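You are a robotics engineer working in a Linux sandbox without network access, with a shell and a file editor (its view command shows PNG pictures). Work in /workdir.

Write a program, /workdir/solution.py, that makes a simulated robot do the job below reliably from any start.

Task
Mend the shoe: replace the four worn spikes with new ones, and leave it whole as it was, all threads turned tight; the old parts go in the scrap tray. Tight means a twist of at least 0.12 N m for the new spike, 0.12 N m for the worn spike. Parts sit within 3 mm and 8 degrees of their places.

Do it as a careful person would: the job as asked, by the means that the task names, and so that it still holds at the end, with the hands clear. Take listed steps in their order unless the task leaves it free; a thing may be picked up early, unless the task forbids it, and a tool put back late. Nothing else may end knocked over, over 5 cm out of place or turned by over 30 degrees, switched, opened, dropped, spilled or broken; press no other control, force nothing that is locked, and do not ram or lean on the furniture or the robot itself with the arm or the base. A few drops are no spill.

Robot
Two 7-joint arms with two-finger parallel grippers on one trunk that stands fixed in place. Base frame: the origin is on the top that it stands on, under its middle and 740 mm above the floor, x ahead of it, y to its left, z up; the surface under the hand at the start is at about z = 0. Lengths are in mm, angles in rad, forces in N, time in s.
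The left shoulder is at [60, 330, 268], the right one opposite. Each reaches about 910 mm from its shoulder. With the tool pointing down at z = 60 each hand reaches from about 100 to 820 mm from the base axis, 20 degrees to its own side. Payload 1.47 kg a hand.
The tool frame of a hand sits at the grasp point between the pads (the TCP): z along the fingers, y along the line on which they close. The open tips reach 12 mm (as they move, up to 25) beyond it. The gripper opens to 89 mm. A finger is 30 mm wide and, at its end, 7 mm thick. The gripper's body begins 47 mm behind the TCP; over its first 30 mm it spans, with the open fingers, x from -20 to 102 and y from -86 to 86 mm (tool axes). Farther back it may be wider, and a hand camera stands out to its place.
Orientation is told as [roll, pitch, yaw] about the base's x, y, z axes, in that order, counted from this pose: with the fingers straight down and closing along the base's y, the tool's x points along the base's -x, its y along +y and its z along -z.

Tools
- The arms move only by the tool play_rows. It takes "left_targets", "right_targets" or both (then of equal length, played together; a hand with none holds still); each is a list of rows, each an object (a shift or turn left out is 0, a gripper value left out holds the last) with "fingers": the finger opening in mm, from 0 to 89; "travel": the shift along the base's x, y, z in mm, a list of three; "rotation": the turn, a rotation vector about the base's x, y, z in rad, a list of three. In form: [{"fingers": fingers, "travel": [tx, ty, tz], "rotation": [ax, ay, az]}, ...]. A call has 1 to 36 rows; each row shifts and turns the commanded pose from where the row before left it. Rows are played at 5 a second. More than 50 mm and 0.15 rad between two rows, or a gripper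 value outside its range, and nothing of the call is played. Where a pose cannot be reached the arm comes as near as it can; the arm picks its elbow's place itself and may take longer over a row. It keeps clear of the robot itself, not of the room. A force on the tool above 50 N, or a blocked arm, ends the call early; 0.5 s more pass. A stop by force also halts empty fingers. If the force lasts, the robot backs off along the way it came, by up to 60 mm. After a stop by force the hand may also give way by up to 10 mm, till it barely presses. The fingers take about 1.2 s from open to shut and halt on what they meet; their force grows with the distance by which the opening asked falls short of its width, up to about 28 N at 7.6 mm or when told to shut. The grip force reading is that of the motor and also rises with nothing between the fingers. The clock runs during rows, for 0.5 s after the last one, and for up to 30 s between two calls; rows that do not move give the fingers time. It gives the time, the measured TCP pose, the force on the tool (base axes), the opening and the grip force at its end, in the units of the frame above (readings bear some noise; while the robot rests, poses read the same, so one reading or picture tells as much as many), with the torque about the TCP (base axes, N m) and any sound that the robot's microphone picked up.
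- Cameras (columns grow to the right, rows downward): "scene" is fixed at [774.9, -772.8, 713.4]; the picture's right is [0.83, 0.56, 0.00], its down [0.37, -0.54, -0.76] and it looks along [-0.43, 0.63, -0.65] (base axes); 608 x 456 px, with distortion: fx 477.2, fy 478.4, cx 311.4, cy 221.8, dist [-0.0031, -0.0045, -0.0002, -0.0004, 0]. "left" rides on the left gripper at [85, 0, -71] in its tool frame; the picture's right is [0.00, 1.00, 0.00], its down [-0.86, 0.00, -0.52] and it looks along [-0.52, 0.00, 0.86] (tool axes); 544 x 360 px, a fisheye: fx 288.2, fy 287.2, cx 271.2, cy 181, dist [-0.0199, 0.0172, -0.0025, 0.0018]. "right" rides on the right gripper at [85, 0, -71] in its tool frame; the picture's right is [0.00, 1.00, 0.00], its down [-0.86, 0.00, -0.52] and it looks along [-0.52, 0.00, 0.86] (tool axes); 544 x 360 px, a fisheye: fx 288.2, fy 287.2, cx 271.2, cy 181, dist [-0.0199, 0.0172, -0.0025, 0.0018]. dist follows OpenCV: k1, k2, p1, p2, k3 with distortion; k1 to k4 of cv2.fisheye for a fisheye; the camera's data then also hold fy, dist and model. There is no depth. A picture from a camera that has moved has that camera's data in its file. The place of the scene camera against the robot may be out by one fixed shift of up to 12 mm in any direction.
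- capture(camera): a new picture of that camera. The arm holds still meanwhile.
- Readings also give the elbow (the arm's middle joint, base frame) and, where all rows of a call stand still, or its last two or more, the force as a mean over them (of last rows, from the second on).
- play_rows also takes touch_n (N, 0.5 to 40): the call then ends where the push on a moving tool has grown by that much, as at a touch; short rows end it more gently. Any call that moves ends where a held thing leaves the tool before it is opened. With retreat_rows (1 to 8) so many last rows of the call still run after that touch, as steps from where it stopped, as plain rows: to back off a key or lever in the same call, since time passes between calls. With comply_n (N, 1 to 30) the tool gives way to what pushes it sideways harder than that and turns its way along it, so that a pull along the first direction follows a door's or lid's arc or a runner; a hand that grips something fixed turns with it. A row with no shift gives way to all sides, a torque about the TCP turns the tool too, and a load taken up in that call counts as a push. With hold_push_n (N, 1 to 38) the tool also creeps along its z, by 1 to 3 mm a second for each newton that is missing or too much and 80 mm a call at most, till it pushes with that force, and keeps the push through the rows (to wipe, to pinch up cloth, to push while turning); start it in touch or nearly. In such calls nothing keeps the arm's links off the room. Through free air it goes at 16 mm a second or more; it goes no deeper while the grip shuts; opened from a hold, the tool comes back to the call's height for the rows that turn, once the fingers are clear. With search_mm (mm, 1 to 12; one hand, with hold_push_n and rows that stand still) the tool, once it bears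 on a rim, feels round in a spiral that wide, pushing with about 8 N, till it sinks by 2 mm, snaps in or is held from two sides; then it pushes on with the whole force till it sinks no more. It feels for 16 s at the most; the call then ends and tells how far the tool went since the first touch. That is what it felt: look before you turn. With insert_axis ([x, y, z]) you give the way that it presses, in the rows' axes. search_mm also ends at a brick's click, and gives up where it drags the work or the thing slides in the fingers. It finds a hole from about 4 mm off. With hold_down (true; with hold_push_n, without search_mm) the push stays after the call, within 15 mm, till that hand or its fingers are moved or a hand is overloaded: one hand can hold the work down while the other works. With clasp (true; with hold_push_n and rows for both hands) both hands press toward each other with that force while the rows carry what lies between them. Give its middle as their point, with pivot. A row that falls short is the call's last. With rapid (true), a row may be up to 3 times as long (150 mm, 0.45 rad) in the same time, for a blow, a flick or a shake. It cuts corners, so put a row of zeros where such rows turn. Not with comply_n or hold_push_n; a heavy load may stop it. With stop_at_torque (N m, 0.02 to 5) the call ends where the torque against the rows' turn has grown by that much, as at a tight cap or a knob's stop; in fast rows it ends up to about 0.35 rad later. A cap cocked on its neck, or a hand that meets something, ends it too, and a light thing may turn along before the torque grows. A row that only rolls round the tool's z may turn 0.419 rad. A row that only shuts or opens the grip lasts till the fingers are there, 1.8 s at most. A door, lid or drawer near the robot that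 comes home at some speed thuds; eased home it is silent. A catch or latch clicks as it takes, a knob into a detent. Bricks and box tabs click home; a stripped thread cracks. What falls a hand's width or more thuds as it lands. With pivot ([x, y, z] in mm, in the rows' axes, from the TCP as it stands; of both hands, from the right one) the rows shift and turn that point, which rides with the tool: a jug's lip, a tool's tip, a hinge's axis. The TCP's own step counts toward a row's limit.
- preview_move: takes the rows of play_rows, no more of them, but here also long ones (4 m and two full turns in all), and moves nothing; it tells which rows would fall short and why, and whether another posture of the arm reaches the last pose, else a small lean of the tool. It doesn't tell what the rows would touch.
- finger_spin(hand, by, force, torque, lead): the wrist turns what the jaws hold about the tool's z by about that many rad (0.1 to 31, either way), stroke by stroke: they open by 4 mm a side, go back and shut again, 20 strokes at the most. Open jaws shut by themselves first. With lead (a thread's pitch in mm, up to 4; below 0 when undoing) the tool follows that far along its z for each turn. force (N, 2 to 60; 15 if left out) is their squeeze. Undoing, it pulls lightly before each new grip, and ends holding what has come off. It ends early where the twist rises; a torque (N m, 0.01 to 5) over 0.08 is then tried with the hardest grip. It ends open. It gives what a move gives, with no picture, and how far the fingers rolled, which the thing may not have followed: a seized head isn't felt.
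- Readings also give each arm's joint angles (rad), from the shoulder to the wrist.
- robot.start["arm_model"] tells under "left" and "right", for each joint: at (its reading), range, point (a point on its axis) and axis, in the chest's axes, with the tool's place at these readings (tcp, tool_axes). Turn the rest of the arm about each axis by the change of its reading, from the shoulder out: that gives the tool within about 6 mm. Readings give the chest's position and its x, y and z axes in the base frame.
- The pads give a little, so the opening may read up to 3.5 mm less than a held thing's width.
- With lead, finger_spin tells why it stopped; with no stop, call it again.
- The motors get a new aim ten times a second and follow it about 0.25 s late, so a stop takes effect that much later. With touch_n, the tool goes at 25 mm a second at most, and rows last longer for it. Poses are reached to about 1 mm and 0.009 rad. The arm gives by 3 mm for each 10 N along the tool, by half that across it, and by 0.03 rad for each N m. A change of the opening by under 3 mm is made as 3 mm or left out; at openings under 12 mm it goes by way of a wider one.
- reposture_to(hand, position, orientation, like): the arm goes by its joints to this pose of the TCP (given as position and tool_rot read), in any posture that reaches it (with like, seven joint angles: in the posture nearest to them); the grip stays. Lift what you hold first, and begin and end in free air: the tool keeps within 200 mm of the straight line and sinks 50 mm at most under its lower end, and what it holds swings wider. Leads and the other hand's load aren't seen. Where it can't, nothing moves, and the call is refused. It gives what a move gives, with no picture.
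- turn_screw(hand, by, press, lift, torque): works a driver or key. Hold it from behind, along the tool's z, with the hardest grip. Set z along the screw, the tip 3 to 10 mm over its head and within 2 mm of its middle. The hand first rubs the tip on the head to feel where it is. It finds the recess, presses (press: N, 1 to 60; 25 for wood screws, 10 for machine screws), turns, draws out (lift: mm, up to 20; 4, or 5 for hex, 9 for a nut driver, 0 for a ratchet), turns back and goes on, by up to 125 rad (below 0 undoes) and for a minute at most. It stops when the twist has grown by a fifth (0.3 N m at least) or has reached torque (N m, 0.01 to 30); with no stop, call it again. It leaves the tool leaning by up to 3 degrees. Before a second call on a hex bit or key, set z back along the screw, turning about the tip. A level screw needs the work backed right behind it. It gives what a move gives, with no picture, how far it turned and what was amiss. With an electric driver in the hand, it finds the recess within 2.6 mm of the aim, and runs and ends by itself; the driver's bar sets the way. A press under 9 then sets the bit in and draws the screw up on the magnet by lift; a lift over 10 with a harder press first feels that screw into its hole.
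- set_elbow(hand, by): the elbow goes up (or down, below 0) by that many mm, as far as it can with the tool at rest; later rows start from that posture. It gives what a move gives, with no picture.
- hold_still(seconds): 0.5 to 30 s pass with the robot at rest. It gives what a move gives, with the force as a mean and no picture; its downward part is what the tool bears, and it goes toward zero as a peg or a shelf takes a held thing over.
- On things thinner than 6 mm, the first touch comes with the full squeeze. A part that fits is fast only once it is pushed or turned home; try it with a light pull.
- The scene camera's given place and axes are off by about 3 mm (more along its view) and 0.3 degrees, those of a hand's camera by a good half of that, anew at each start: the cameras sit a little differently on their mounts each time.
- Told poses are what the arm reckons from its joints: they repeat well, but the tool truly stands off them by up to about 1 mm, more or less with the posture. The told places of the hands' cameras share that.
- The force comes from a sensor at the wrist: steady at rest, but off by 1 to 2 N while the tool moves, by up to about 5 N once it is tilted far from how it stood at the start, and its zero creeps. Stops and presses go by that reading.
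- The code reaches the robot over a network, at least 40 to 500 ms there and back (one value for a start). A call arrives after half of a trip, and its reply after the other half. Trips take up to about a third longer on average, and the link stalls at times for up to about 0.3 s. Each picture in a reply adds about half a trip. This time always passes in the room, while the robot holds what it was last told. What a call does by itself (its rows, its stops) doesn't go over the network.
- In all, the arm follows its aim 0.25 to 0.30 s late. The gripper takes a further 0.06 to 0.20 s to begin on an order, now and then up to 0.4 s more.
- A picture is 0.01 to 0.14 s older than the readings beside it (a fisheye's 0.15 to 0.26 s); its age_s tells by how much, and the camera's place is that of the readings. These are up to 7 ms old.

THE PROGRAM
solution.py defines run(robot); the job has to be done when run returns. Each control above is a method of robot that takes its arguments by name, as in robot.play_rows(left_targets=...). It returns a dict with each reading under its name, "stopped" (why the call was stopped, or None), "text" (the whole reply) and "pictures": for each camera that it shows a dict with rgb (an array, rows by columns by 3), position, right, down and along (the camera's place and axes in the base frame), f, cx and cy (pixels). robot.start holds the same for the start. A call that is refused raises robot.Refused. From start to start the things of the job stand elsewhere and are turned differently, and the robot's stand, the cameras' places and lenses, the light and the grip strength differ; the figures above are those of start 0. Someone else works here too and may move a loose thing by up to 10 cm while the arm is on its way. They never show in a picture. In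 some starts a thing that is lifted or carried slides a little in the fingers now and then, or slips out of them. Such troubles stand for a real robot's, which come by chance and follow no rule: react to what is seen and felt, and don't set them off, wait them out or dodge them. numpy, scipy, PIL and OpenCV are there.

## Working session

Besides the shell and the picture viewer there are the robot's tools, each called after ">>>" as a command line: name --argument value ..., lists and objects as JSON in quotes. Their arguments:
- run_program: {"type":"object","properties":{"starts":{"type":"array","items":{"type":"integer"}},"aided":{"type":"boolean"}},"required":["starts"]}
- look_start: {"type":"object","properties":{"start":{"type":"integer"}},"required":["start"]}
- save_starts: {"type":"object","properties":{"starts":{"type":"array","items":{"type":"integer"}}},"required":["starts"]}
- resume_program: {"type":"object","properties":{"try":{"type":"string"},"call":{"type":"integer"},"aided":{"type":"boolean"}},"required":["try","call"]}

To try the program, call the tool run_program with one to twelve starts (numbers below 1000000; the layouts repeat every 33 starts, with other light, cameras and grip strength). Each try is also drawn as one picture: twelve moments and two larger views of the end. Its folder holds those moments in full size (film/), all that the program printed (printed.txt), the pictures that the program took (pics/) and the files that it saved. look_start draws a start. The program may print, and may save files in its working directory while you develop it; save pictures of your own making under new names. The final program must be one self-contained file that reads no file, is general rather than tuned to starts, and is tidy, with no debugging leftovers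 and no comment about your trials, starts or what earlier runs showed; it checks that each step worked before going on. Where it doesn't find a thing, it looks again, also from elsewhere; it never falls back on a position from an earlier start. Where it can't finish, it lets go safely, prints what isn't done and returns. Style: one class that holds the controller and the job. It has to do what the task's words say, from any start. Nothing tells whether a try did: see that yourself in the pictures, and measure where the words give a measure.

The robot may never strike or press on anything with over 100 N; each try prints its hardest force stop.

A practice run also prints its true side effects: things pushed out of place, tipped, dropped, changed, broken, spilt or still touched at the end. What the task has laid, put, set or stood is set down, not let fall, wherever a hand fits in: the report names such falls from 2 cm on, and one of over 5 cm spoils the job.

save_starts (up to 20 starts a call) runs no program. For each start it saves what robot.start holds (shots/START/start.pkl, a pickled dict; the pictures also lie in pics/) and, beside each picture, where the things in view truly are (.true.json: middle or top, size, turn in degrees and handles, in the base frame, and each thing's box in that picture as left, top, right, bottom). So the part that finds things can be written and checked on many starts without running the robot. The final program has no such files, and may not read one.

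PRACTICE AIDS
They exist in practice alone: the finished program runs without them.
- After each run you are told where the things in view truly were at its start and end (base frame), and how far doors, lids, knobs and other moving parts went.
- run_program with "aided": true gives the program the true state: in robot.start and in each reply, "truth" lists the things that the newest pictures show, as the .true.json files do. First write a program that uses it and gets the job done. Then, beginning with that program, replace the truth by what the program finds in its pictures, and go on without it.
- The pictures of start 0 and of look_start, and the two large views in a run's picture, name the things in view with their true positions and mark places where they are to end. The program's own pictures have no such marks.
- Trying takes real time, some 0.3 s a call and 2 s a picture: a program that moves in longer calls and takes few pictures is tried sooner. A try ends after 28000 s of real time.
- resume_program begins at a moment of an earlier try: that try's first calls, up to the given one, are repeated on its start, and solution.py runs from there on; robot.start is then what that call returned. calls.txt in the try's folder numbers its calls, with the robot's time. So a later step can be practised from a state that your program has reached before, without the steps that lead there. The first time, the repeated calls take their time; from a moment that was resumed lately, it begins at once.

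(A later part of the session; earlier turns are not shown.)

```bash
cd /workdir && cat src/c_class.py
```

```text
class Cobbler:
    """The controller and the job."""

    def __init__(self, robot):
        self.robot, self.readings = robot, robot.start
        self.arms = {hand: model_arm(robot.start, hand) for hand in HANDS}
        self.hand_balls = hand_balls(OPEN)
        self.random = np.random.default_rng(0)
        self.hand = None            # the hand at work; the other one is parked
        self.parking = {}           # hand -> joint angles
        self.held = None            # the spike in the hand: its kind and its pose in the tool frame
        self.shoe = None            # pose of the shoe
        self.sightings = []         # of spikes in their sockets, to place the shoe and the cameras
        self.corrections = {camera: np.eye(4) for camera in ("scene", *HANDS)}
        self.seen = {}              # socket -> what the pictures last showed in it
        self.state = {}             # socket -> "sound", "worn", "empty", "started", "amiss" or "tight"
        self.worn = []              # the sockets that held worn spikes
        self.able = {}              # socket -> the hands that can work on it
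        self.boxes = {"tray": None, "block": None}
        self.box_error = {}         # how far each of these two may be off
        self.loose = {"new": [], "worn": []}
        self.scrapped = []          # where worn spikes lie, in the tray's frame
        self.target = None          # where the spike lies that the hand is after
        self.last_place = None      # where a spike last left the hand
        self.turned = Counter()     # socket -> how far its new spike has been screwed in
        self.tries, self.failures = Counter(), Counter()  # by the step's name
        self.missed = []            # places where a spike was not got
        self.variety = 0.05         # scatter on the prices, so that a step that failed is tried another way

    # ------------------------------------------------------------------------------------------ the room

    def joints(self, hand):
        return np.array(self.readings[hand + "_joint angles"])

    def tool(self, hand=None):
        hand = hand or self.hand
        turn = Rotation.from_euler("xyz", self.readings[hand + "_tool_rot"]).as_rotvec()
        return pose_at(self.readings[hand + "_position"], turn) @ FINGERS_DOWN

    def socket_at(self, socket, height=SEATED):
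        return carry(self.shoe, (*SOCKETS[socket], height))

    def box_solid(self, kind, top=None):
        length, width, height = TRAY_SIZE if kind == "tray" else BLOCK_SIZE
        if self.boxes[kind] is None:
            return np.empty((0, 8))
        return placed([(0, 0, 0, length / 2, width / 2, 0, 0, top or height)], self.boxes[kind])

    def solids(self):
        """All that the arms have to stay off, but for the bench, the mast and each other."""
        solids = [STAND, [(*arm.shoulder[:2], 0, 0, 0, 64, 0, 14) for arm in self.arms.values()],
                  placed([*SHOE, *FOOT_PLATE, *KEEP_OUT], self.shoe), self.box_solid("block"),
                  placed([(x, y, 0, 0, 0, SPIKE_RADIUS, SOLE, SEATED + 7) for x, y in SOCKETS], self.shoe),
                  self.box_solid("tray", TRAY_FLOOR)]
        if self.boxes["tray"] is not None:
            length, width, height = TRAY_SIZE[0] / 2 - 3, TRAY_SIZE[1] / 2 - 3, TRAY_SIZE[2]
            walls = [wall for side in (1, -1) for wall in ((side * length, 0, 0, 0, width, 4, 0, height),
                                                           (0, side * width, 0, length, 0, 4, 0, height))]
            solids.append(placed(walls, self.boxes["tray"]))
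        solids += [[(x, y, 0, 0, 0, SPIKE_RADIUS, 0, round(z) + 8)] for x, y, z in self.loose["new"]
                   if self.target is None or distance(self.target, (x, y, z)) > 15]
        return np.concatenate(solids)

    def floors(self, point):
        """The heights at which a thing can rest at this spot, from the top down."""
        under = np.concatenate([placed([*SHOE, *FOOT_PLATE], self.shoe), self.box_solid("block"),
                                self.box_solid("tray", TRAY_FLOOR)])
        return sorted({0.0} | {solid[7] for solid in under if outline_distance(point, solid) < 0}, reverse=True)

    def on_bench(self, points, border=0):
        return outline_distance(points, placed(BENCH, self.shoe)[0]) < -border

    def model_fingers(self, opening):
        self.hand_balls = hand_balls(opening)
        for arm in self.arms.values():
            arm.centres[arm.link == 7, :3] = carry(arm.tool, self.hand_balls[:, :3])

    def balls(self, hand, joints):
        arm = self.arms[hand]
        return np.c_[ball_centres(arm, joints[None])[0], arm.radius]

    def other_arm(self, hand):
        """The mast, and the other arm as it will stand while this hand works."""
        other = HANDS[hand == "left"]
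        joints = self.parking.get(other) if other == self.hand else None
        return np.concatenate([MAST, self.balls(other, self.joints(other) if joints is None else joints)])

    def spare(self, centres, radius, margin, robot_balls, travelling):
        """The least room that rows of balls have beyond their margins; on the way, margins are wider."""
        clear = np.minimum(solid_distance(centres, self.solids()), ball_distance(centres, robot_balls) - (24 if travelling else 2))
        clear = np.minimum(clear, centres[..., 2] - (28 if travelling else 0)) - radius
        if travelling:
            return (clear - np.maximum(margin, 12)).min(-1)
        return ((clear - margin) * np.where(margin < 4, 6, 1)).min(-1)

    def hand_spare(self, poses, travelling=False):
        centres = self.hand_balls[:, :3] @ poses[:, :3, :3].swapaxes(1, 2) + poses[:, None, :3, 3]
        posts = [self.balls(hand, self.joints(hand))[self.arms[hand].link == 0] for hand in HANDS]
        return self.spare(centres, self.hand_balls[:, 3], self.hand_balls[:, 4], np.concatenate([MAST, *posts]), travelling)

    def arm_spare(self, hand, joints, travelling=False, last_link=7):
        """Room to spare in rows of postures: from the room, the robot itself and the joints' ends."""
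        arm = self.arms[hand]
        centres = ball_centres(arm, joints).astype(np.float32)
        some, (a, b) = (arm.link >= 2) & (arm.link <= last_link), arm.pairs
        return np.min([
            self.spare(centres[:, some], arm.radius[some], arm.margin[some], self.other_arm(hand), travelling),
            (distance(centres[:, a], centres[:, b]) - arm.radius[a] - arm.radius[b]).min(1) - LINK_MARGIN,
            120 * (np.minimum(joints - arm.limits[0], arm.limits[1] - joints).min(1) - 0.12),
            60 * (elbow_rise(arm, joints) + 0.1),
            950 - centres[..., 2].max(1)], axis=0)

    # ------------------------------------------------------------------------------------------ planning

    def plan(self, options, hands, sweep=0.0, approach=True):
        """Postures for the options (tool poses with prices), cheapest first; hands maps hands to prices.

        From each the arm can roll the tool by sweep and, with approach, draw it straight back to free air.
        """
        if not options:
            return []
        poses = np.array([option.pose for option in options])
        spare = self.hand_spare(poses, not approach)
        prices = [option.price for option in options] + crowding(spare) + self.variety * self.random.random(len(poses))
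        order = [index for index in np.argsort(prices) if spare[index] >= 0]
        plans = []
        for first in range(0, len(order), 24):
            batch = order[first:first + 24]
            for hand, extra in hands.items():
                extra += 1.5 * (hand != self.hand)
                if plans and min(plan.price for plan in plans) < prices[batch[0]] + extra + 1.0:
                    continue
                for index, entry, price in zip(*self.postures(hand, poses[batch], sweep, approach)):
                    plans.append(Record(hand=hand, option=options[batch[index]], pose=poses[batch[index]], sweep=sweep,
                                        entry=entry, price=prices[batch[index]] + extra + price))
        return sorted(plans, key=lambda plan: plan.price)

    def postures(self, hand, poses, sweep, approach):
        """Indices of poses that the hand can work at, the postures in free air to start from, and their prices."""
        arm, present = self.arms[hand], self.joints(hand)
        seeds = seed_postures(arm, poses, present)
        index = np.repeat(np.arange(len(poses)), seeds.shape[1])
        joints, reached = reach(arm, seeds.reshape(-1, 7), poses[index], 22)
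        joints = wrapped(joints)
        kept = reached & np.all((joints > arm.limits[0]) & (joints < arm.limits[1]), axis=1)
        if not kept.any():
            return (), (), ()
        index, joints = index[kept], joints[kept]
        spare = self.arm_spare(hand, joints, not approach)

        def follow(joints, rows, goals):
            moved, reached = reach(arm, joints[rows], goals, 2)
            smooth = np.abs(moved - joints[rows])[:, :6].max(1) < 0.25
            spare[rows] = np.minimum(spare[rows], np.where(reached & smooth, self.arm_spare(hand, moved), -1))
            joints[rows] = moved

        turned = joints.copy()
        angles = np.linspace(0, sweep, 8)[1:] if sweep else np.empty(0)
        for back, angle in [*product([0], angles), *product([15], angles[::-1])]:
            rows = np.flatnonzero(spare >= 0)
            if len(rows):
                follow(turned, rows, backed(rolled(poses[index[rows]], angle), back))
        confined = np.full(len(index), approach)
        for back in range(20, 221, 20):
            rows = np.flatnonzero((spare >= 0) & confined)
            if len(rows):
                follow(joints, rows, backed(poses[index[rows]], back))
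                if back >= HOVER:
                    confined[rows] = self.arm_spare(hand, joints[rows], True) < (6 if back < 140 else 0)
        kept = (spare >= 0) & ~confined
        return index[kept], joints[kept], crowding(spare[kept]) + 0.3 * joint_way(present, joints[kept])

    def route(self, goal, wanted):
        """Postures through which the working arm gets to the goal with the wanted room to spare, or None.

        Trees of free moves grow from both ends till they meet; near a tight end less room will do.
        """
        hand, limits = self.hand, self.arms[self.hand].limits
        ends = np.array([self.joints(hand), goal])
        at_ends = self.arm_spare(hand, ends, True) - 2

        def advance(a, b):
            """b if the move is free, else the last roomy posture on the way."""
            way = np.linspace(a, b, int(np.abs(b - a) @ LEVERS / 25) + 2)
            needed = np.minimum(wanted, (at_ends + 0.06 * np.abs(way[:, None] - ends) @ LEVERS).min(1))
            best = a
            for part in np.array_split(np.arange(len(way)), len(way) // 24 + 1):
                for index, surplus in zip(part, self.arm_spare(hand, way[part], True) - needed[part]):
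                    if surplus < 0:
                        return best
                    best = way[index] if surplus > 4 else best
            return b

        def grow(tree, toward):
            chain = tree[np.argmin(joint_way(np.array([chain[-1] for chain in tree]), toward))]
            tree.append(chain + [advance(chain[-1], toward)])
            return tree[-1]

        def aims():
            yield goal
            for spread in (0.25, 0.5, 0.8, 1.2, 0.5, 1.2):
                some = ends[0] + self.random.uniform(-0.2, 1.2, (500, 1)) * (goal - ends[0])
                some = some + self.random.normal(0, spread, some.shape)
                some = some[np.all((some > limits[0]) & (some < limits[1]), axis=1)]
                yield from some[self.arm_spare(hand, some, True) > wanted + 8][:50] if len(some) else ()

        trees = [[ends[0]]], [[ends[1]]]
        for turn, aim in enumerate(aims()):
            one = grow(trees[turn % 2], aim)
            other = grow(trees[1 - turn % 2], one[-1])
            if other[-1] is one[-1]:
                chain, stops = other + one[::-1] if turn % 2 else one + other[::-1], []
                while len(chain) > 1:
                    skip = next(k for k in range(len(chain) - 1, 0, -1) if k == 1 or advance(chain[0], chain[k]) is chain[k])
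                    chain = chain[skip:]
                    stops.append(chain[0])
                return stops
        return None

    # -------------------------------------------------------------------------------------------- moving

    def take_readings(self, readings):
        self.readings = readings
        if self.held and readings[self.hand + "_grip_width"] < 17:
            self.held, self.last_place = None, self.tool()[:3, 3] * (1, 1, 0) + STEM_END * UP
            raise RuntimeError("the spike has slipped out of the fingers")

    def play(self, rows, **feel):
        """Play rows; tells whether they ended on the touch or twist asked for, and raises on any other stop."""
        if rows[-1].get("fingers"):
            self.held = None
        self.take_readings(self.robot.play_rows(**{self.hand + "_targets": rows}, **feel))
        stopped = self.readings["stopped"]
        if stopped and not feel.keys() & {"touch_n", "stop_at_torque", "search_mm"}:
            raise RuntimeError(stopped)
        if "out of reach" in self.readings["text"]:
            raise RuntimeError("the arm fell short")
        return bool(stopped)

    def rows_to(self, goal, step):
        shift, turn = difference(goal, self.tool())
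        count = int(max(np.linalg.norm(shift) / step, np.linalg.norm(turn) / 0.14)) + 1
        return [{"travel": (shift / count).tolist(), "rotation": (turn / count).tolist()}] * count

    def move(self, goal, exact=False, step=20, **feel):
        """Straight to a pose, unless that would swing the arm into something."""
        rows = self.rows_to(goal, step)
        pose, track = self.tool(), [self.joints(self.hand)[None]]
        for row in rows:
            pose = pose_at(pose[:3, 3] + row["travel"], row["rotation"]) @ shifted(pose, -pose[:3, 3])
            track.append(reach(self.arms[self.hand], track[-1], pose[None], 2)[0])
        spare = self.arm_spare(self.hand, np.concatenate(track), last_link=6)
        if spare.min() < min(-7, spare[0] - 1):
            raise RuntimeError("the arm has no room for a move")
        self.play(rows, **feel)
        if exact and distance(self.tool()[:3, 3], goal[:3, 3]) > 1.1:
            self.play(self.rows_to(goal, 20))

    def feel_toward(self, goal, expected, force=3.0):
        """Slowly to a pose; tells whether the tool met something first.

        A touch that comes farther from the pose than expected counts only if it comes again at the same place.
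        """
        left = np.inf
        while self.play(self.rows_to(goal, 1.5), touch_n=force):
            before, left = left, distance(self.tool()[:3, 3], goal[:3, 3])
            if left <= expected or left > before - 0.8:
                return True
        return False

    def twist(self, angle, per_row, **feel):
        """Turn the tool about the vertical, rising or sinking with the thread."""
        count = int(np.ceil(abs(angle) / per_row))
        row = {"rotation": [0, 0, angle / count], "travel": [0, 0, angle / count * PITCH / (2 * np.pi)]}
        return self.play([row] * count, **feel)

    def shut(self):
        self.play([{"fingers": 0}])
        if not 20 < self.readings[self.hand + "_grip_width"] < 29:
            raise RuntimeError("the fingers didn't close on a spike's rim")

    def release(self):
        self.model_fingers(OPEN)
        self.play([{"fingers": OPEN}])

    def withdraw(self):
        """Draw the tool back along the fingers into free air."""
        start, joints, way = self.tool(), self.joints(self.hand)[None], 0
        while way < 220 and self.arm_spare(self.hand, joints, True)[0] < 6:
            joints, reached = reach(self.arms[self.hand], joints, backed(start, way + 20)[None], 3)
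            if not reached[0] or self.arm_spare(self.hand, joints, last_link=6)[0] < -7 and way >= 20:
                break
            if way >= HOVER and self.arm_spare(self.hand, joints)[0] < 0:
                break
            way += 20
        if way:
            self.play(self.rows_to(backed(start, way), 20))

    def swing(self, goal):
        """By the joints to a posture, in legs that keep the tool near a straight line; tells whether it got there."""
        arm = self.arms[self.hand]
        legs = [(self.joints(self.hand), goal)]
        while legs:
            start, end = legs.pop()
            poses = tool_poses(arm, np.linspace(start, end, 15))
            way = poses[:, :3, 3]
            if distance(way, np.linspace(way[0], way[-1], 15)).max() > 110 or way[:, 2].min() < way[[0, -1], 2].min() - 25:
                legs += [((start + end) / 2, end), (start, (start + end) / 2)]
                continue
            angles = Rotation.from_matrix((poses[-1] @ FINGERS_DOWN)[:3, :3]).as_euler("xyz")
            try:
                self.take_readings(self.robot.reposture_to(hand=self.hand, position=way[-1].tolist(),
                                                           orientation=angles.tolist(), like=end.tolist()))
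            except self.robot.Refused:
                return False
            if self.readings["stopped"]:
                raise RuntimeError(self.readings["stopped"])
            if distance(*ball_centres(arm, np.array([self.joints(self.hand), end]))).max() > 45:
                return False
        return True

    def travel(self, goals):
        """Take the working arm to the first of some postures to which there is a way; returns its index."""
        distinct = []
        for index, goal in enumerate(goals):
            if len(distinct) < 4 and all(joint_way(goals[other], goal) > 0.5 for other in distinct):
                distinct.append(index)
        for wanted, index in product((12, 2), distinct):
            stops = self.route(goals[index], wanted)
            if stops is not None and all(self.swing(stop) for stop in stops):
                return index
        raise RuntimeError("there is no free way for the arm")

    def go(self, plans):
        """Take up the best plan: change hands if need be, and bring the arm to where the approach begins."""
        if not plans:
            raise RuntimeError("no hand can get there")
        if plans[0].hand != self.hand:
            self.park()
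            self.hand = plans[0].hand
        plans = [plan for plan in plans if plan.hand == self.hand]
        return plans[self.travel([plan.entry for plan in plans])]

    def park(self):
        """Fold the working arm away from the shoe and from the other arm, as far as the room allows."""
        hand, present = self.hand, self.joints(self.hand)
        arm, other = self.arms[hand], self.arms[HANDS[hand == "left"]]
        base, lean, upper, elbow = self.random.uniform((-2.7, -0.7, -1.0, 1.2), (2.7, 0.6, 1.0, 2.6), (2500, 4)).T
        postures = np.transpose([base, lean, upper, elbow, 0 * base, np.clip(np.pi - elbow - lean, 0.5, 2.2),
                                 0 * base + np.clip(present[6], -2.5, 2.5)])
        spare = self.arm_spare(hand, postures, True)
        postures, spare = postures[spare > 8], spare[spare > 8]
        centres = ball_centres(arm, postures)
        busy = np.concatenate([carry(self.shoe, [(x, 0, 0) for x in (-350, -150, 50, 200)]), [other.shoulder]])
        nearness = np.maximum(0, 1 - distance(centres[:, :, None, :2], busy[:, :2]).min(2) / 550)
        sockets = carry(self.shoe, np.c_[SOCKETS, np.zeros(len(SOCKETS))])
        beside = (distance(centres[:, :, None, :2], sockets[:, :2]).min(2) - arm.radius)[:, arm.link > 0].min(1)
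        prices = (25 * (nearness ** 2).mean(1) + 30 * crowding(beside / 3) + 0.45 * joint_way(present, postures)
                  + crowding(spare / 3) / 2
                  + np.maximum(0, 300 - tool_poses(arm, postures)[:, 2, 3]) / 50)
        self.travel(postures[np.argsort(prices)])
        self.parking[hand] = self.joints(hand)

    def free_hands(self):
        return {self.hand: 0} if self.held else dict.fromkeys(HANDS, 0)
```

```bash
cd /workdir && cat src/b_vision.py
```

```text
# ------------------------------------------------------------------------------------------------ vision

def project(view, points):
    """Pixels (column, row) of points."""
    x, y, z = np.moveaxis((np.asarray(points, float) - view.pose[:3, 3]) @ view.pose[:3, :3], -1, 0)
    k = view.dist
    if view.fisheye:
        off = np.hypot(x, y) + 1e-9
        angle = np.arctan2(off, z)
        scale = angle * np.polyval([k[3], k[2], k[1], k[0], 1], angle ** 2) / off
    else:
        z = np.maximum(z, 1)
        scale = np.polyval([k[4], k[1], k[0], 1], np.minimum((x ** 2 + y ** 2) / z ** 2, 2)) / z
    return np.stack([view.matrix[0, 2] + view.matrix[0, 0] * x * scale,
                     view.matrix[1, 2] + view.matrix[1, 1] * y * scale], -1)


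def rays(view, pixels):
    undistort = cv2.fisheye.undistortPoints if view.fisheye else cv2.undistortPoints
    flat = undistort(np.array(pixels, float).reshape(-1, 1, 2), view.matrix, view.dist).reshape(-1, 2)
    return (unit(np.c_[flat, np.ones(len(flat))]) @ view.pose[:3, :3].T).reshape(*np.shape(pixels)[:-1], 3)


def at_height(view, pixels, height):
    """Where the pixels' rays come down to a height; very far away if they don't."""
    ways, origin = rays(view, pixels), view.pose[:3, 3]
    return origin + ways * ((height - origin[2]) / np.minimum(ways[..., 2:], -1e-3))


def in_frame(view, points, border):
    pixels = project(view, points)
    return np.all((pixels >= border) & (pixels < np.array(view.size) - border), axis=-1)


def coarse_pixels(view):
    return np.stack(np.meshgrid(*(np.arange(1.5, length, 4) for length in view.size)), -1)


def full_size(view, coarse):
    return cv2.resize(coarse.astype(np.float32), view.size, interpolation=cv2.INTER_LINEAR)


def read_picture(camera, picture, correction):
    """A view: the camera's data, and masks of the colours once the bench has been made grey."""
    told = pose_at(picture["position"])
    told[:3, :3] = np.transpose([picture["right"], picture["down"], picture["along"]])
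    matrix = np.array([[picture["f"], 0, picture["cx"]], [0, picture.get("fy", picture["f"]), picture["cy"]], [0, 0, 1]])
    fisheye = picture.get("model") == "fisheye"
    view = Record(camera=camera, told=told, pose=told @ correction, matrix=matrix, fisheye=fisheye,
                  dist=np.array(picture.get("dist", np.zeros(5)), float), size=picture["rgb"].shape[1::-1])
    image = cv2.GaussianBlur(picture["rgb"].astype(np.float32) / 255, (0, 0), 0.6)
    _, saturation, value = cv2.split(cv2.cvtColor(image, cv2.COLOR_RGB2HSV))
    nearby = distance(at_height(view, coarse_pixels(view), 0), (300, 0, 0)) < 700
    grey = (saturation < 0.3) & (value > 0.15) & (value < 0.9) & (full_size(view, nearby) > 0.5)
    if grey.sum() > 2000:
        image /= np.median(image[grey] / image[grey].mean(1, keepdims=True), axis=0)
    hue, saturation, value = cv2.split(cv2.cvtColor(image, cv2.COLOR_RGB2HSV))
    hue = (hue + 180) % 360 - 180
    by_light = partial(np.interp, value, (0.05, 0.1, 0.17, 0.3, 0.5))  # shadow makes colours deeper and redder
    leather = (hue > 19) & (saturation < 0.69) & (value < 0.58)
    orange = ((hue > by_light((4, 6.5, 9, 10.5, 10.5))) & (hue < by_light((18, 19, 21, 23, 26))) & ~leather
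              & (saturation > by_light((0.75, 0.68, 0.6, 0.56, 0.56))) & (value > 0.03))
    tan = (hue > 24) & (hue < 47) & (saturation > by_light((0.5, 0.43, 0.36, 0.28, 0.25))) & (value > 0.05) & ~orange
    red = (hue > -12) & (hue <= 10.5) & (saturation > 0.3) & (value > 0.1) & ~orange
    clean = lambda mask: cv2.medianBlur(mask.astype(np.uint8), 3) > 0
    view.masks = {"new": clean(orange), "worn": clean(tan), "block": clean(tan), "tray": clean(red)}
    return view


def blobs(view, mask, height):
    """The patches of a mask as (point at that height, area in square mm across the line of sight)."""
    _, _, stats, centres = cv2.connectedComponentsWithStats(mask.astype(np.uint8))
    kept = np.flatnonzero(stats[1:, cv2.CC_STAT_AREA] >= 12) + 1
    if not len(kept):
        return []
    centres = centres[kept]
    points, middle = at_height(view, centres, height), rays(view, centres)
    spread = np.linalg.norm(np.cross(rays(view, centres + (1, 0)) - middle, rays(view, centres + (0, 1)) - middle), axis=1)
    return list(zip(points, stats[kept, cv2.CC_STAT_AREA] * spread * distance(points, view.pose[:3, 3]) ** 2))


def shape_of(kind):
    """Convex parts whose union is the thing's coloured body, and a spike's metal stem."""
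    def drum(radius, bottom, top):
        return [(radius * np.cos(a), radius * np.sin(a), z) for a in np.arange(16) * np.pi / 8 for z in (bottom, top)]

    stem = []
    if kind in PRONG_TOP:
        prong = [(r, side * half, z) for side in (1, -1)
                 for z, half, radii in ((0, 3.4, (7.5, 12.2)), (PRONG_TOP[kind], 2.3, (9.2, 12.2))) for r in radii]
        parts = [drum(12, -2.5, 2.5)] + [carry(pose_at(turn=k * np.pi / 3 * UP), prong) for k in range(6)]
        stem = drum(3.5, -STEM_END, -2.5)
    else:
        half = np.array(TRAY_SIZE if kind == "tray" else BLOCK_SIZE) / 2
        parts = [[half * corner for corner in product((-1, -0.5, 0, 0.5, 1), (-1, -0.5, 0, 0.5, 1), (-1, 1))]]
    ends = np.cumsum([0] + [len(part) for part in parts])
    return Record(points=np.array([point for part in parts + [stem] for point in part]),
                  parts=[slice(a, b) for a, b in zip(ends, ends[1:])], stem=slice(ends[-1], None) if stem else None)


SHAPES = {kind: shape_of(kind) for kind in ("new", "worn", "tray", "block")}


def lowest_point(kind, pose):
    return carry(pose, SHAPES[kind].points)[:, 2].min()


def cut_patch(view, kind, pose, known):
    """The part of a view round a thing, scaled to a handy size; known masks the pixels that count."""
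    pixels = project(view, carry(pose, SHAPES[kind].points))
    pad = 0.3 * np.ptp(pixels, axis=0).max() + 3
    left, top = np.clip(pixels.min(0) - pad, 0, np.array(view.size) - 4).astype(int)
    right, bottom = np.clip(pixels.max(0) + pad, (left + 4, top + 4), view.size).astype(int)
    size = np.maximum(np.array([right - left, bottom - top]) * 64 // max(right - left, bottom - top, 40), 4)
    crop = lambda mask: cv2.resize(mask[top:bottom, left:right].astype(np.float32), size, interpolation=cv2.INTER_AREA)
    return Record(view=view, corner=np.array([left, top]), zoom=size / (right - left, bottom - top), size=size,
                  seen=crop(view.masks[kind]), known=crop(known) > 0.9)


def silhouette(patch, kind, pose, swell=1.0):
    shape, fine = SHAPES[kind], 4
    pixels = project(patch.view, carry(pose, shape.points * swell))
    pixels = np.clip(((pixels + 0.5 - patch.corner) * patch.zoom * fine - 0.5) * 8, -1e5, 1e5).astype(np.int32)
    canvas = np.zeros(patch.size[::-1] * fine, np.uint8)
    for part in shape.parts:
        cv2.fillConvexPoly(canvas, cv2.convexHull(pixels[part]), 255, shift=3)
    if shape.stem and (patch.view.pose[:3, 3] - pose[:3, 3]) @ pose[:3, 2] < 0:
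        cv2.fillConvexPoly(canvas, cv2.convexHull(pixels[shape.stem]), 0, shift=3)
    return cv2.resize(canvas, patch.size, interpolation=cv2.INTER_AREA).astype(np.float32) / 255


def fit_pose(patches, kind, guess, slack, axes=np.eye(3), rounds=8):
    """Move a thing till its silhouettes match; gives the pose and the share that still doesn't match.

    slack tells how far the guess may be off: along the three axes, about them, and about its own z.
    """
    slack = np.append(slack, 0.03)
    free, nudge = np.flatnonzero(slack), np.array([0.5 if kind in PRONG_TOP else 3] * 3 + [0.05] * 4 + [0.02])

    def drawn(change):
        pose = pose_at(turn=axes @ change[3:6]) @ guess @ pose_at(turn=change[6] * UP)
        pose[:3, 3] = guess[:3, 3] + axes @ change[:3]
        return pose, [silhouette(patch, kind, pose, 1 + change[7]) for patch in patches]

    def errors(change):
        misses = [cv2.GaussianBlur((image - patch.seen) * patch.known, (0, 0), 1.0).ravel()
                  for image, patch in zip(drawn(change)[1], patches)]
        return np.concatenate(misses + [0.7 * change[free] / slack[free]])

    change = np.zeros(8)
    error = errors(change)
    for _ in range(rounds):
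        slopes = np.transpose([(errors(change + nudge * (np.arange(8) == k)) - error) / nudge[k] for k in free])
        step = np.zeros(8)
        step[free] = np.linalg.solve(slopes.T @ slopes, -slopes.T @ error)
        trials = [(errors(change + share * step), change + share * step) for share in (2.5, 1, 0.4)]
        better, moved = min(trials, key=lambda trial: trial[0] @ trial[0])
        if better @ better > 0.995 * error @ error:
            break
        error, change = better, moved
    pose, images = drawn(change)
    wrong = sum((np.abs(image - patch.seen) * patch.known).sum() for image, patch in zip(images, patches))
    whole = sum((np.maximum(image, patch.seen) * patch.known).sum() for image, patch in zip(images, patches))
    return Record(pose=pose, misfit=(wrong + 5) / (whole + 5))


def best_fit(patches, kind, guesses, slack, axes=np.eye(3)):
    """Try every guess briefly and finish the most promising ones."""
    misfit = lambda fit: fit.misfit
    fits = sorted((fit_pose(patches, kind, guess, slack, axes, 3) for guess in guesses), key=misfit)
    return min((fit_pose(patches, kind, fit.pose, slack, axes) for fit in fits[:1 + len(fits) // 12]), key=misfit)


def spun(pose, count=3):
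    """A spike's pose with its prongs set in some different ways."""
    return [pose @ pose_at(turn=k * np.pi / 3 / count * UP) for k in range(count)]


def match_sole(view):
    """The shoe's pose that puts most of its sockets under spikes in this view, and their number."""
    found = [(point[:2], kind) for kind in PRONG_TOP for point, area in blobs(view, view.masks[kind], SEATED + 1)
             if 180 < area < 900 and distance(point, 0) < 1200]
    spots = np.array([point for point, _ in found])
    best = (0, None)
    for (a, kind), (b, _) in combinations(found, 2):
        for first, second in permutations(SOCKETS, 2) if kind == "new" else ():
            if abs(distance(a, b) - distance(first, second)) > 9:
                continue
            turn = np.arctan2(*(b - a)[::-1]) - np.arctan2(*(second - first)[::-1])
            pose = pose_at((*(a + b) / 2, 0), turn * UP) @ pose_at((*-(first + second) / 2, 0))
            misses = distance(carry(pose, np.c_[SOCKETS, np.zeros(8)])[:, None, :2], spots).min(1)
            score = np.maximum(0, 1 - (misses / 12) ** 2).sum()
            if score > best[0]:
                best = (score, pose)
    return best


# ------------------------------------------------------------------------------------ gripping a spike

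def upright_in(inside):
    """Whether a spike, posed in the tool frame, is held so that it can be screwed in."""
    return inside[2, 2] < -np.cos(0.2) and abs(inside[0, 3]) < 4 and inside[2, 3] > TIP - BITE - 3


def put_downs(kind, inside):
    """Ways to set a held spike on a floor, best first: (price, the tool's pitch, its height over the floor).

    The price grows with the fall and, for a new spike, with the number of grips that righting it will take.
    """
    righting = np.arctan2(inside[0, 2], -inside[2, 2])
    ways = []
    for pitch in np.append(PITCHES, np.clip(righting, PITCHES.min(), PITCHES.max())):
        tool = tool_pose((0, 0, 0), 0, pitch)
        spike = tool @ inside
        under_spike, under_pads = -lowest_point(kind, spike), TIP * np.cos(pitch) + 15 * abs(np.sin(pitch)) + 1.5
        price = 0.4 * abs(pitch) + 0.2 * max(0, under_pads - under_spike)
        if kind == "new":
            price += np.interp(np.degrees(tilt(spike)), (0, 12, 22, 55, 75, 104, 120), (0, 1, 3, 3.3, 6, 6.3, 10))
        ways.append((price, pitch, max(under_spike, under_pads)))
    return sorted(ways)


def grips(kind, spike, floor):
    """Ways to take a spike by its rim, priced by what will be left to do with it."""
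    lean = np.arctan2(spike[1, 2], spike[0, 2])
    level = abs(spike[2, 2]) > np.cos(0.2)
    groups = [(0, np.arange(24) * np.pi / 12)] if level else [
        (5 * abs(skew), [lean + side + skew]) for side in (0, np.pi) for skew in (0, 0.25, -0.25)]
    options = []
    for (skew_price, yaws), pitch, aside in product(groups, PITCHES, (0, 6, -6)):
        tool = tool_pose((0, 0, 0), yaws[0], pitch)
        bite = BITE + 2 * (1 - (tool[:3, 2] @ spike[:3, 2]) ** 2) * (not level)
        if pitch:
            # Leant over, the pads' lower corner has to stay off the floor, so the spike sits near that corner.
            limit = (spike[2, 3] - floor - 2 - bite * np.cos(pitch)) / abs(np.sin(pitch)) - 15
            if limit < -12 or aside and np.sign(pitch) * aside > limit:
                continue
            aside = np.sign(pitch) * min(np.sign(pitch) * aside, limit)
        inside = np.linalg.inv(tool) @ spike
        inside[:3, 3] = (aside, 0, TIP - bite)
        rest = 0 if kind == "new" and upright_in(inside) else 2 + put_downs(kind, inside)[0][0]
        for yaw in yaws:
            pose = tool_pose(spike[:3, 3], yaw, pitch) @ pose_at(-inside[:3, 3])
            options.append(Record(pose=pose, price=rest + skew_price + 0.6 * abs(pitch) + 0.04 * abs(aside)))
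    return options


def pressing_poses(point):
    """Ways to set the lowest edge of the shut fingers on a point, with their prices."""
    options = []
    for yaw, pitch, roll in product(np.arange(24) * np.pi / 12, PITCHES, (0, 0.3, -0.3, 0.6, -0.6)):
        tool = tool_pose(point, yaw, pitch, roll)
        lowest = np.append(-np.sign(tool[2, :2]) * (15, 7) * (np.abs((pitch, roll)) > 0), TIP)
        if tool[2, 2] < -0.5:
            options.append(Record(pose=tool @ pose_at(-lowest), price=abs(abs(pitch) - 0.5) + 1.5 * abs(roll)))
    return options


def crowding(spare):
    """The price of having only this much room to spare."""
    return 1.5 * np.exp(-np.maximum(spare, 0) / 12)


def joint_way(a, b):
    return np.linalg.norm((b - a) * (1, 1, 1, 1, 0.7, 0.7, 0.4), axis=-1)
```

```bash
cd /workdir && cat src/d_looking.py
```

```text
    # ------------------------------------------------------------------------------------------- looking

    def capture(self, camera):
        time.sleep(0.3)  # a picture is older than the readings
        return read_picture(camera, self.robot.capture(camera=camera)["pictures"][camera], self.corrections[camera])

    def look(self, camera=None):
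        view = self.capture(camera or self.hand)
        self.study(view)
        return view

    def look_at(self, point, unlike=(), ranges=(210, 270, 340), hands=None):
        """Bring a hand's camera to see a point, from another side than the views in unlike."""
        hands = hands or self.free_hands()
        options, along = [], np.arange(20.0, 200, 12)
        blockers = np.concatenate([placed(SHOE, self.shoe), STAND])
        posts = np.concatenate([MAST] + [self.balls(hand, self.joints(hand))[self.arms[hand].link < 2] for hand in HANDS])
        for yaw, pitch, roll in product(np.arange(12) * np.pi / 6, (0, -0.3, -0.6, 0.35, 0.8), (0, 0.5, -0.5)):
            tool = tool_pose((0, 0, 0), yaw, pitch, roll)
            way = tool[:3, :3] @ (-0.34, 0, 0.94)
            line = point - along[:, None] * way
            clear = np.minimum(solid_distance(line, blockers), ball_distance(line, posts)) - np.minimum(16, along / 2)
            price = 0.6 * abs(pitch) + 0.8 * abs(roll) + np.clip(-clear.min(), 0, 16) / 2
            price += sum(4 * max(0, 1 - distance(way, unit(point - view.pose[:3, 3])) / 0.7) for view in unlike)
            options += [Record(pose=shifted(tool, point - far * way - tool[:3, :3] @ LENS), price=price + far / 130)
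                        for far in ranges]
        self.go(self.plan(options, hands, approach=False))
        return self.look()

    def study(self, view):
        """Bring all that is known of the shoe and the loose things up to date with a view."""
        view.depth = self.depth_map(view)
        self.track_sockets(view)
        for kind in self.boxes:
            self.track_box(view, kind)
        self.track_loose(view, "new")
        if self.strays():
            self.track_loose(view, "worn")

    def depth_map(self, view):
        """How far each pixel's ray gets before the robot or the shoe is in its way."""
        origin, ways = view.pose[:3, 3], rays(view, coarse_pixels(view))
        balls = [MAST] + [self.balls(hand, self.joints(hand)) for hand in HANDS]
        if self.held:
            balls.append([(*(self.tool() @ self.held.inside)[:3, 3], 18)])
        balls = np.concatenate(balls)
        balls = balls[distance(balls[:, :3], origin) > balls[:, 3] + 22]
        ahead = ways @ (balls[:, :3] - origin).T
        hit = (ahead > 0) & (distance(balls[:, :3], origin) ** 2 - ahead ** 2 < (balls[:, 3] + 4) ** 2)
        depth = np.where(hit, ahead, 9999).min(-1)
        solids = np.concatenate([placed(SHOE, self.shoe), STAND])
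        for height in (SOLE - 1, 120, 100, 80, 60, 40):
            far = (height - origin[2]) / np.minimum(ways[..., 2], -1e-3)
            inside = (far > 0) & (solid_distance(origin + far[..., None] * ways, solids) <= 0)
            depth = np.where(inside, np.minimum(depth, far), depth)
        return cv2.resize(depth.astype(np.float32), view.size, interpolation=cv2.INTER_NEAREST)

    def unhidden(self, view, points, border=8):
        columns, rows = np.clip(project(view, points), 0, np.array(view.size) - 1).astype(int).T
        return in_frame(view, points, border) & (view.depth[rows, columns] > distance(points, view.pose[:3, 3]) - 25)

    def plain_to_see(self, view, point):
        round_about = point + np.array([(0, 0, 0), (13, 0, 0), (-13, 0, 0), (0, 13, 0), (0, -13, 0)])
        return self.unhidden(view, round_about).all()

    def without_spikes(self, view, known, points):
        """A mask less the pixels that spikes at these points take up."""
        known = known.astype(np.uint8)
        for point in points:
            if in_frame(view, point, -60):
                cv2.fillConvexPoly(known, cv2.convexHull(project(view, point + 1.3 * SHAPES["new"].points).astype(np.int32)), 0)
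        return known > 0

    def spike_patch(self, view, kind, point):
        others = [other for other in self.loose[kind] + [self.socket_at(socket) for socket in range(len(SOCKETS))]
                  if distance(other, point) > 22]
        known = view.depth > distance(point, view.pose[:3, 3]) - 25
        return cut_patch(view, kind, pose_at(point), self.without_spikes(view, known, others))

    def track_sockets(self, view):
        """Note what sits in each socket, then place the shoe and the cameras by all spikes seen so far."""
        found = [(point, kind) for kind in PRONG_TOP for point, area in blobs(view, view.masks[kind], SEATED) if area > 150]
        for socket in range(len(SOCKETS)):
            place = self.socket_at(socket)
            if unit(view.pose[:3, 3] - place)[2] < 0.45 or not self.plain_to_see(view, place):
                continue
            fits = []
            for kind in PRONG_TOP:
                start = min([point for point, other in found if other == kind and distance(point, place) < 20],
                            key=lambda point: distance(point, place), default=None)
                for point in () if start is None else (start, place):
                    fit = best_fit([self.spike_patch(view, kind, place)], kind, spun(pose_at(point), 2), (8, 8, 0, 0, 0, 0, 1))
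                    fits.append((fit.misfit, kind, fit.pose[:3, 3]))
                    if fit.misfit < 0.15:
                        break
            misfit, kind, point = min(fits, key=lambda fit: fit[0], default=(1, None, None))
            if misfit < 0.45:
                self.seen[socket] = kind
            if misfit < 0.17 and self.state.get(socket) not in ("empty", "started", "amiss"):
                far = distance(point, view.pose[:3, 3])
                self.sightings.append(Record(camera=view.camera, told=view.told, socket=socket, error=0.2 + far / 400 + 5 * misfit,
                                             way=unit(carry(np.linalg.inv(view.pose), point))))
        if self.sightings:
            self.adjust()
            view.pose = view.told @ self.corrections[view.camera]

    def adjust(self):
        cameras = list(self.corrections)
        which, told, ways, sockets, errors = (np.array(column) for column in zip(*(
            (cameras.index(seen.camera), seen.told, seen.way, seen.socket, seen.error) for seen in self.sightings)))
        errors *= np.where(np.arange(len(errors))[::-1] < 12, 1, 1.6)  # the newest share the arm's present error
        slack = np.concatenate([[30, 30, 0.1]] + [[7] * 3 + [0.005] * 3 if camera == "scene" else [1.3] * 3 + [0.003] * 3
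                                                  for camera in cameras])

        def unpacked(values):
            values = values * slack
            return (self.shoe @ pose_at((*values[:2], 0), values[2] * UP),
                    np.array([pose_at(six[:3], six[3:]) for six in values[3:].reshape(-1, 6)]))

        def misses(values):
            shoe, corrections = unpacked(values)
            poses = told @ corrections[which]
            spikes = carry(shoe, np.c_[SOCKETS[sockets], np.full(len(sockets), SEATED)])
            miss = np.cross(np.einsum("nab,nb->na", poses[:, :3, :3], ways), spikes - poses[:, :3, 3])
            return np.append(miss / errors[:, None], values)

        self.shoe, corrections = unpacked(least_squares(misses, np.zeros(len(slack)), loss="soft_l1", f_scale=2).x)
        self.corrections = dict(zip(cameras, corrections))

    def track_box(self, view, kind):
        """Follow the tray or the block, either of which may have been moved."""
        old, middle = self.boxes[kind], SHAPES[kind].points[:, 2].max()
        origin, ground = view.pose[:3, 3], at_height(view, coarse_pixels(view), middle)
        near = self.on_bench(ground) & (distance(ground, self.socket_at(3, 0)) < 650)
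        known = (full_size(view, near) > 0.5) & (view.depth > full_size(view, distance(ground, origin)) - 25)
        if kind == "tray":
            known &= cv2.dilate(view.masks["worn"].astype(np.uint8), np.ones((5, 5))) == 0
        shown = lambda pose: self.unhidden(view, carry(pose, SHAPES[kind].points)).mean()

        def error(pose):
            sight = origin - pose[:3, 3]
            return (1.5 + np.linalg.norm(sight) / 150) / max(unit(sight)[2] * shown(pose) ** 2, 0.01)

        patches = [(area, point) for point, area in blobs(view, view.masks[kind] & known, middle) if area > 3500]
        fit = None
        if old is not None and error(old) < 60:
            fit = fit_pose([cut_patch(view, kind, old, known)], kind, old, (15, 15, 0, 0, 0, 0.2, 0))
            if fit.misfit > 0.6 and error(old) < 25:
                self.boxes[kind] = None
        elif old is not None:
            patches = [(area, point) for area, point in patches if distance(point, old[:3, 3]) > 90]
        if patches and (fit is None or fit.misfit > 0.2 / shown(old)):
            point = max(patches, key=lambda patch: patch[0])[1]
            turn = heading(self.shoe if old is None else old)
            guesses = [pose_at(point, (turn + k * np.pi / 6) * UP) for k in (0, 1, -1, 2, -2, 3)]
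            fit = best_fit([cut_patch(view, kind, guesses[0], known)], kind, guesses, (60, 60, 0, 0, 0, 0.5, 0))
        if fit is not None and fit.misfit < 0.25 and error(fit.pose) < 90:
            doubt = error(fit.pose) * (1 + 4 * fit.misfit)
            if (self.boxes[kind] is None or doubt < 1.3 * self.box_error[kind]
                    or distance(fit.pose[:3, 3], old[:3, 3]) > doubt + self.box_error[kind]):
                self.boxes[kind], self.box_error[kind] = fit.pose, doubt

    def track_loose(self, view, kind):
        """Renew the list of spikes of one kind that lie about, and note worn ones that lie in the tray."""
        origin, found = view.pose[:3, 3], []
        taken = [self.socket_at(socket) for socket in range(len(SOCKETS)) if self.state.get(socket) != "empty"]
        taken += [(self.tool() @ self.held.inside)[:3, 3]] if self.held else []
        for point, area in blobs(view, view.masks[kind], STEM_END):
            way = unit(point - origin)
            if way[2] > -0.35 or np.linalg.norm(np.cross(taken - origin, way), axis=1).min() < 18:
                continue
            share = lambda floor: (origin[2] - floor - STEM_END) / (origin[2] - STEM_END)
            floor = next(floor for floor in (SOLE, BLOCK_SIZE[2], TRAY_FLOOR, 0.0)
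                         if floor in self.floors(origin + share(floor) * (point - origin)))
            point, area = origin + share(floor) * (point - origin), area * share(floor) ** 2
            if not (150 < area < 1300 and self.on_bench(point) and self.unhidden(view, point[None], 0)[0]):
                continue
            if kind == "worn" and floor == TRAY_FLOOR:
                spot = carry(np.linalg.inv(self.boxes["tray"]), point)
                if self.strays() and self.plain_to_see(view, point) and all(distance(spot, other) > 20 for other in self.scrapped):
                    self.scrapped.append(spot)
            elif kind == "new" or all(outline_distance(point, solid) > 5 for solid in self.box_solid("block")):
                found.append(point)
        self.loose[kind] = found + [old for old in self.loose[kind] if not self.plain_to_see(view, old)
                                    and all(distance(old, point) > 28 for point in found)]

    def search(self, found, what):
        """Look about, from more and more places, till found() holds."""
        spots = [(x, side * 70) for x in (-200, -40) for side in (1, -1)] + [(70, 0), (200, 0), (-330, 0), (-480, 0)]
        spots += [(x, side * 240) for x in (-330, -80, 170) for side in (1, -1)] + [(400, 0)]
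        spots = list(carry(self.shoe, [(x, y, STEM_END) for x, y in spots]))
        if self.last_place is not None:
            spots = [self.last_place] + sorted(spots, key=lambda spot: distance(spot, self.last_place))
        if not found():
            self.look("scene")
        for spot in spots:
            if found():
                return
            try:
                self.look_at(spot, ranges=(300, 380))
            except (RuntimeError, self.robot.Refused) as trouble:
                print(f"Looking for {what}: {trouble}.")
                self.withdraw()
        if not found():
            raise RuntimeError(f"{what} is nowhere to be seen")

    def locate(self, kind, near, views):
        """The pose of the loose spike nearest to a point, and the height of what it rests on."""
        point = min(self.loose[kind], key=lambda point: distance(point, near), default=None)
        if point is None or distance(point, near) > 45:
            raise RuntimeError("the spike isn't where it was seen")
        patches = [self.spike_patch(view, kind, point) for view in views]
        slack = (8, 8, 1 if len(views) == 1 else 6, 0.3, 0.3, 0.3, 1)
        fit = best_fit(patches, kind, spun(pose_at(point)), slack[:3] + (0.04, 0.04, 0, 1))
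        if fit.misfit > 0.065:
            turns = [angle * np.array([np.cos(side), np.sin(side), 0]) for angle in (0.5, 1.0, 1.57, 2.15)
                     for side in np.arange(8) * np.pi / 4] + [(np.pi, 0, 0)]
            guesses = [guess for turn in turns for guess in spun(pose_at(point, turn), 2)]
            toppled = best_fit(patches, kind, guesses, slack)
            if toppled.misfit < 0.8 * fit.misfit - 0.005:
                fit = toppled
        low = lowest_point(kind, fit.pose)
        fit.floor = min({0.0, *self.floors(fit.pose[:3, 3])}, key=lambda floor: abs(floor - low))
        if abs(fit.floor - low) < 5:
            way = fit.pose[:3, 3] - views[-1].pose[:3, 3]
            fit.pose = shifted(fit.pose, way * (fit.floor - low) / way[2])
        self.loose[kind] = [fit.pose[:3, 3] if other is point else other for other in self.loose[kind]]
        return fit

    def look_in_hand(self):
        """See whether the new spike has slid or turned between the pads, as far as one camera can tell."""
        view, tool = self.look(), self.tool()
        spike = tool @ self.held.inside
        sight = spike[:3, 3] - view.pose[:3, 3]
        beside = (rays(view, coarse_pixels(view)) * np.linalg.norm(sight) - sight) @ tool[:3, 1]
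        between = full_size(view, np.abs(beside) < SPIKE_RADIUS + 1.5) > 0.5  # the pads mirror the spike
        others = self.loose["new"] + [self.socket_at(socket) for socket, state in self.state.items() if state in ("tight", "sound")]
        patches = [cut_patch(view, "new", spike, self.without_spikes(view, between, others))]
        axes = np.transpose([unit(np.cross(tool[:3, 1], sight)), tool[:3, 1], unit(sight)])
        slack = (4, 1, 0, 0, 0.1, 0, 1)
        fit = best_fit(patches, "new", spun(spike), slack, axes)
        if fit.misfit > 0.12:
            guesses = [guess for angle in np.arange(1, 12) * np.pi / 6 for guess in spun(shifted(
                pose_at(turn=angle * axes[:, 1]) @ shifted(spike, -spike[:3, 3]), spike[:3, 3]), 2)]
            turned = best_fit(patches, "new", guesses, slack, axes)
            fit = turned if turned.misfit < 0.6 * fit.misfit else fit
        moved = distance(fit.pose[:3, 3], spike[:3, 3]) > 3 or distance(fit.pose[:3, 2], spike[:3, 2]) > 0.15
        if moved and fit.misfit < 0.2:
            self.held.inside = np.linalg.inv(tool) @ fit.pose
```

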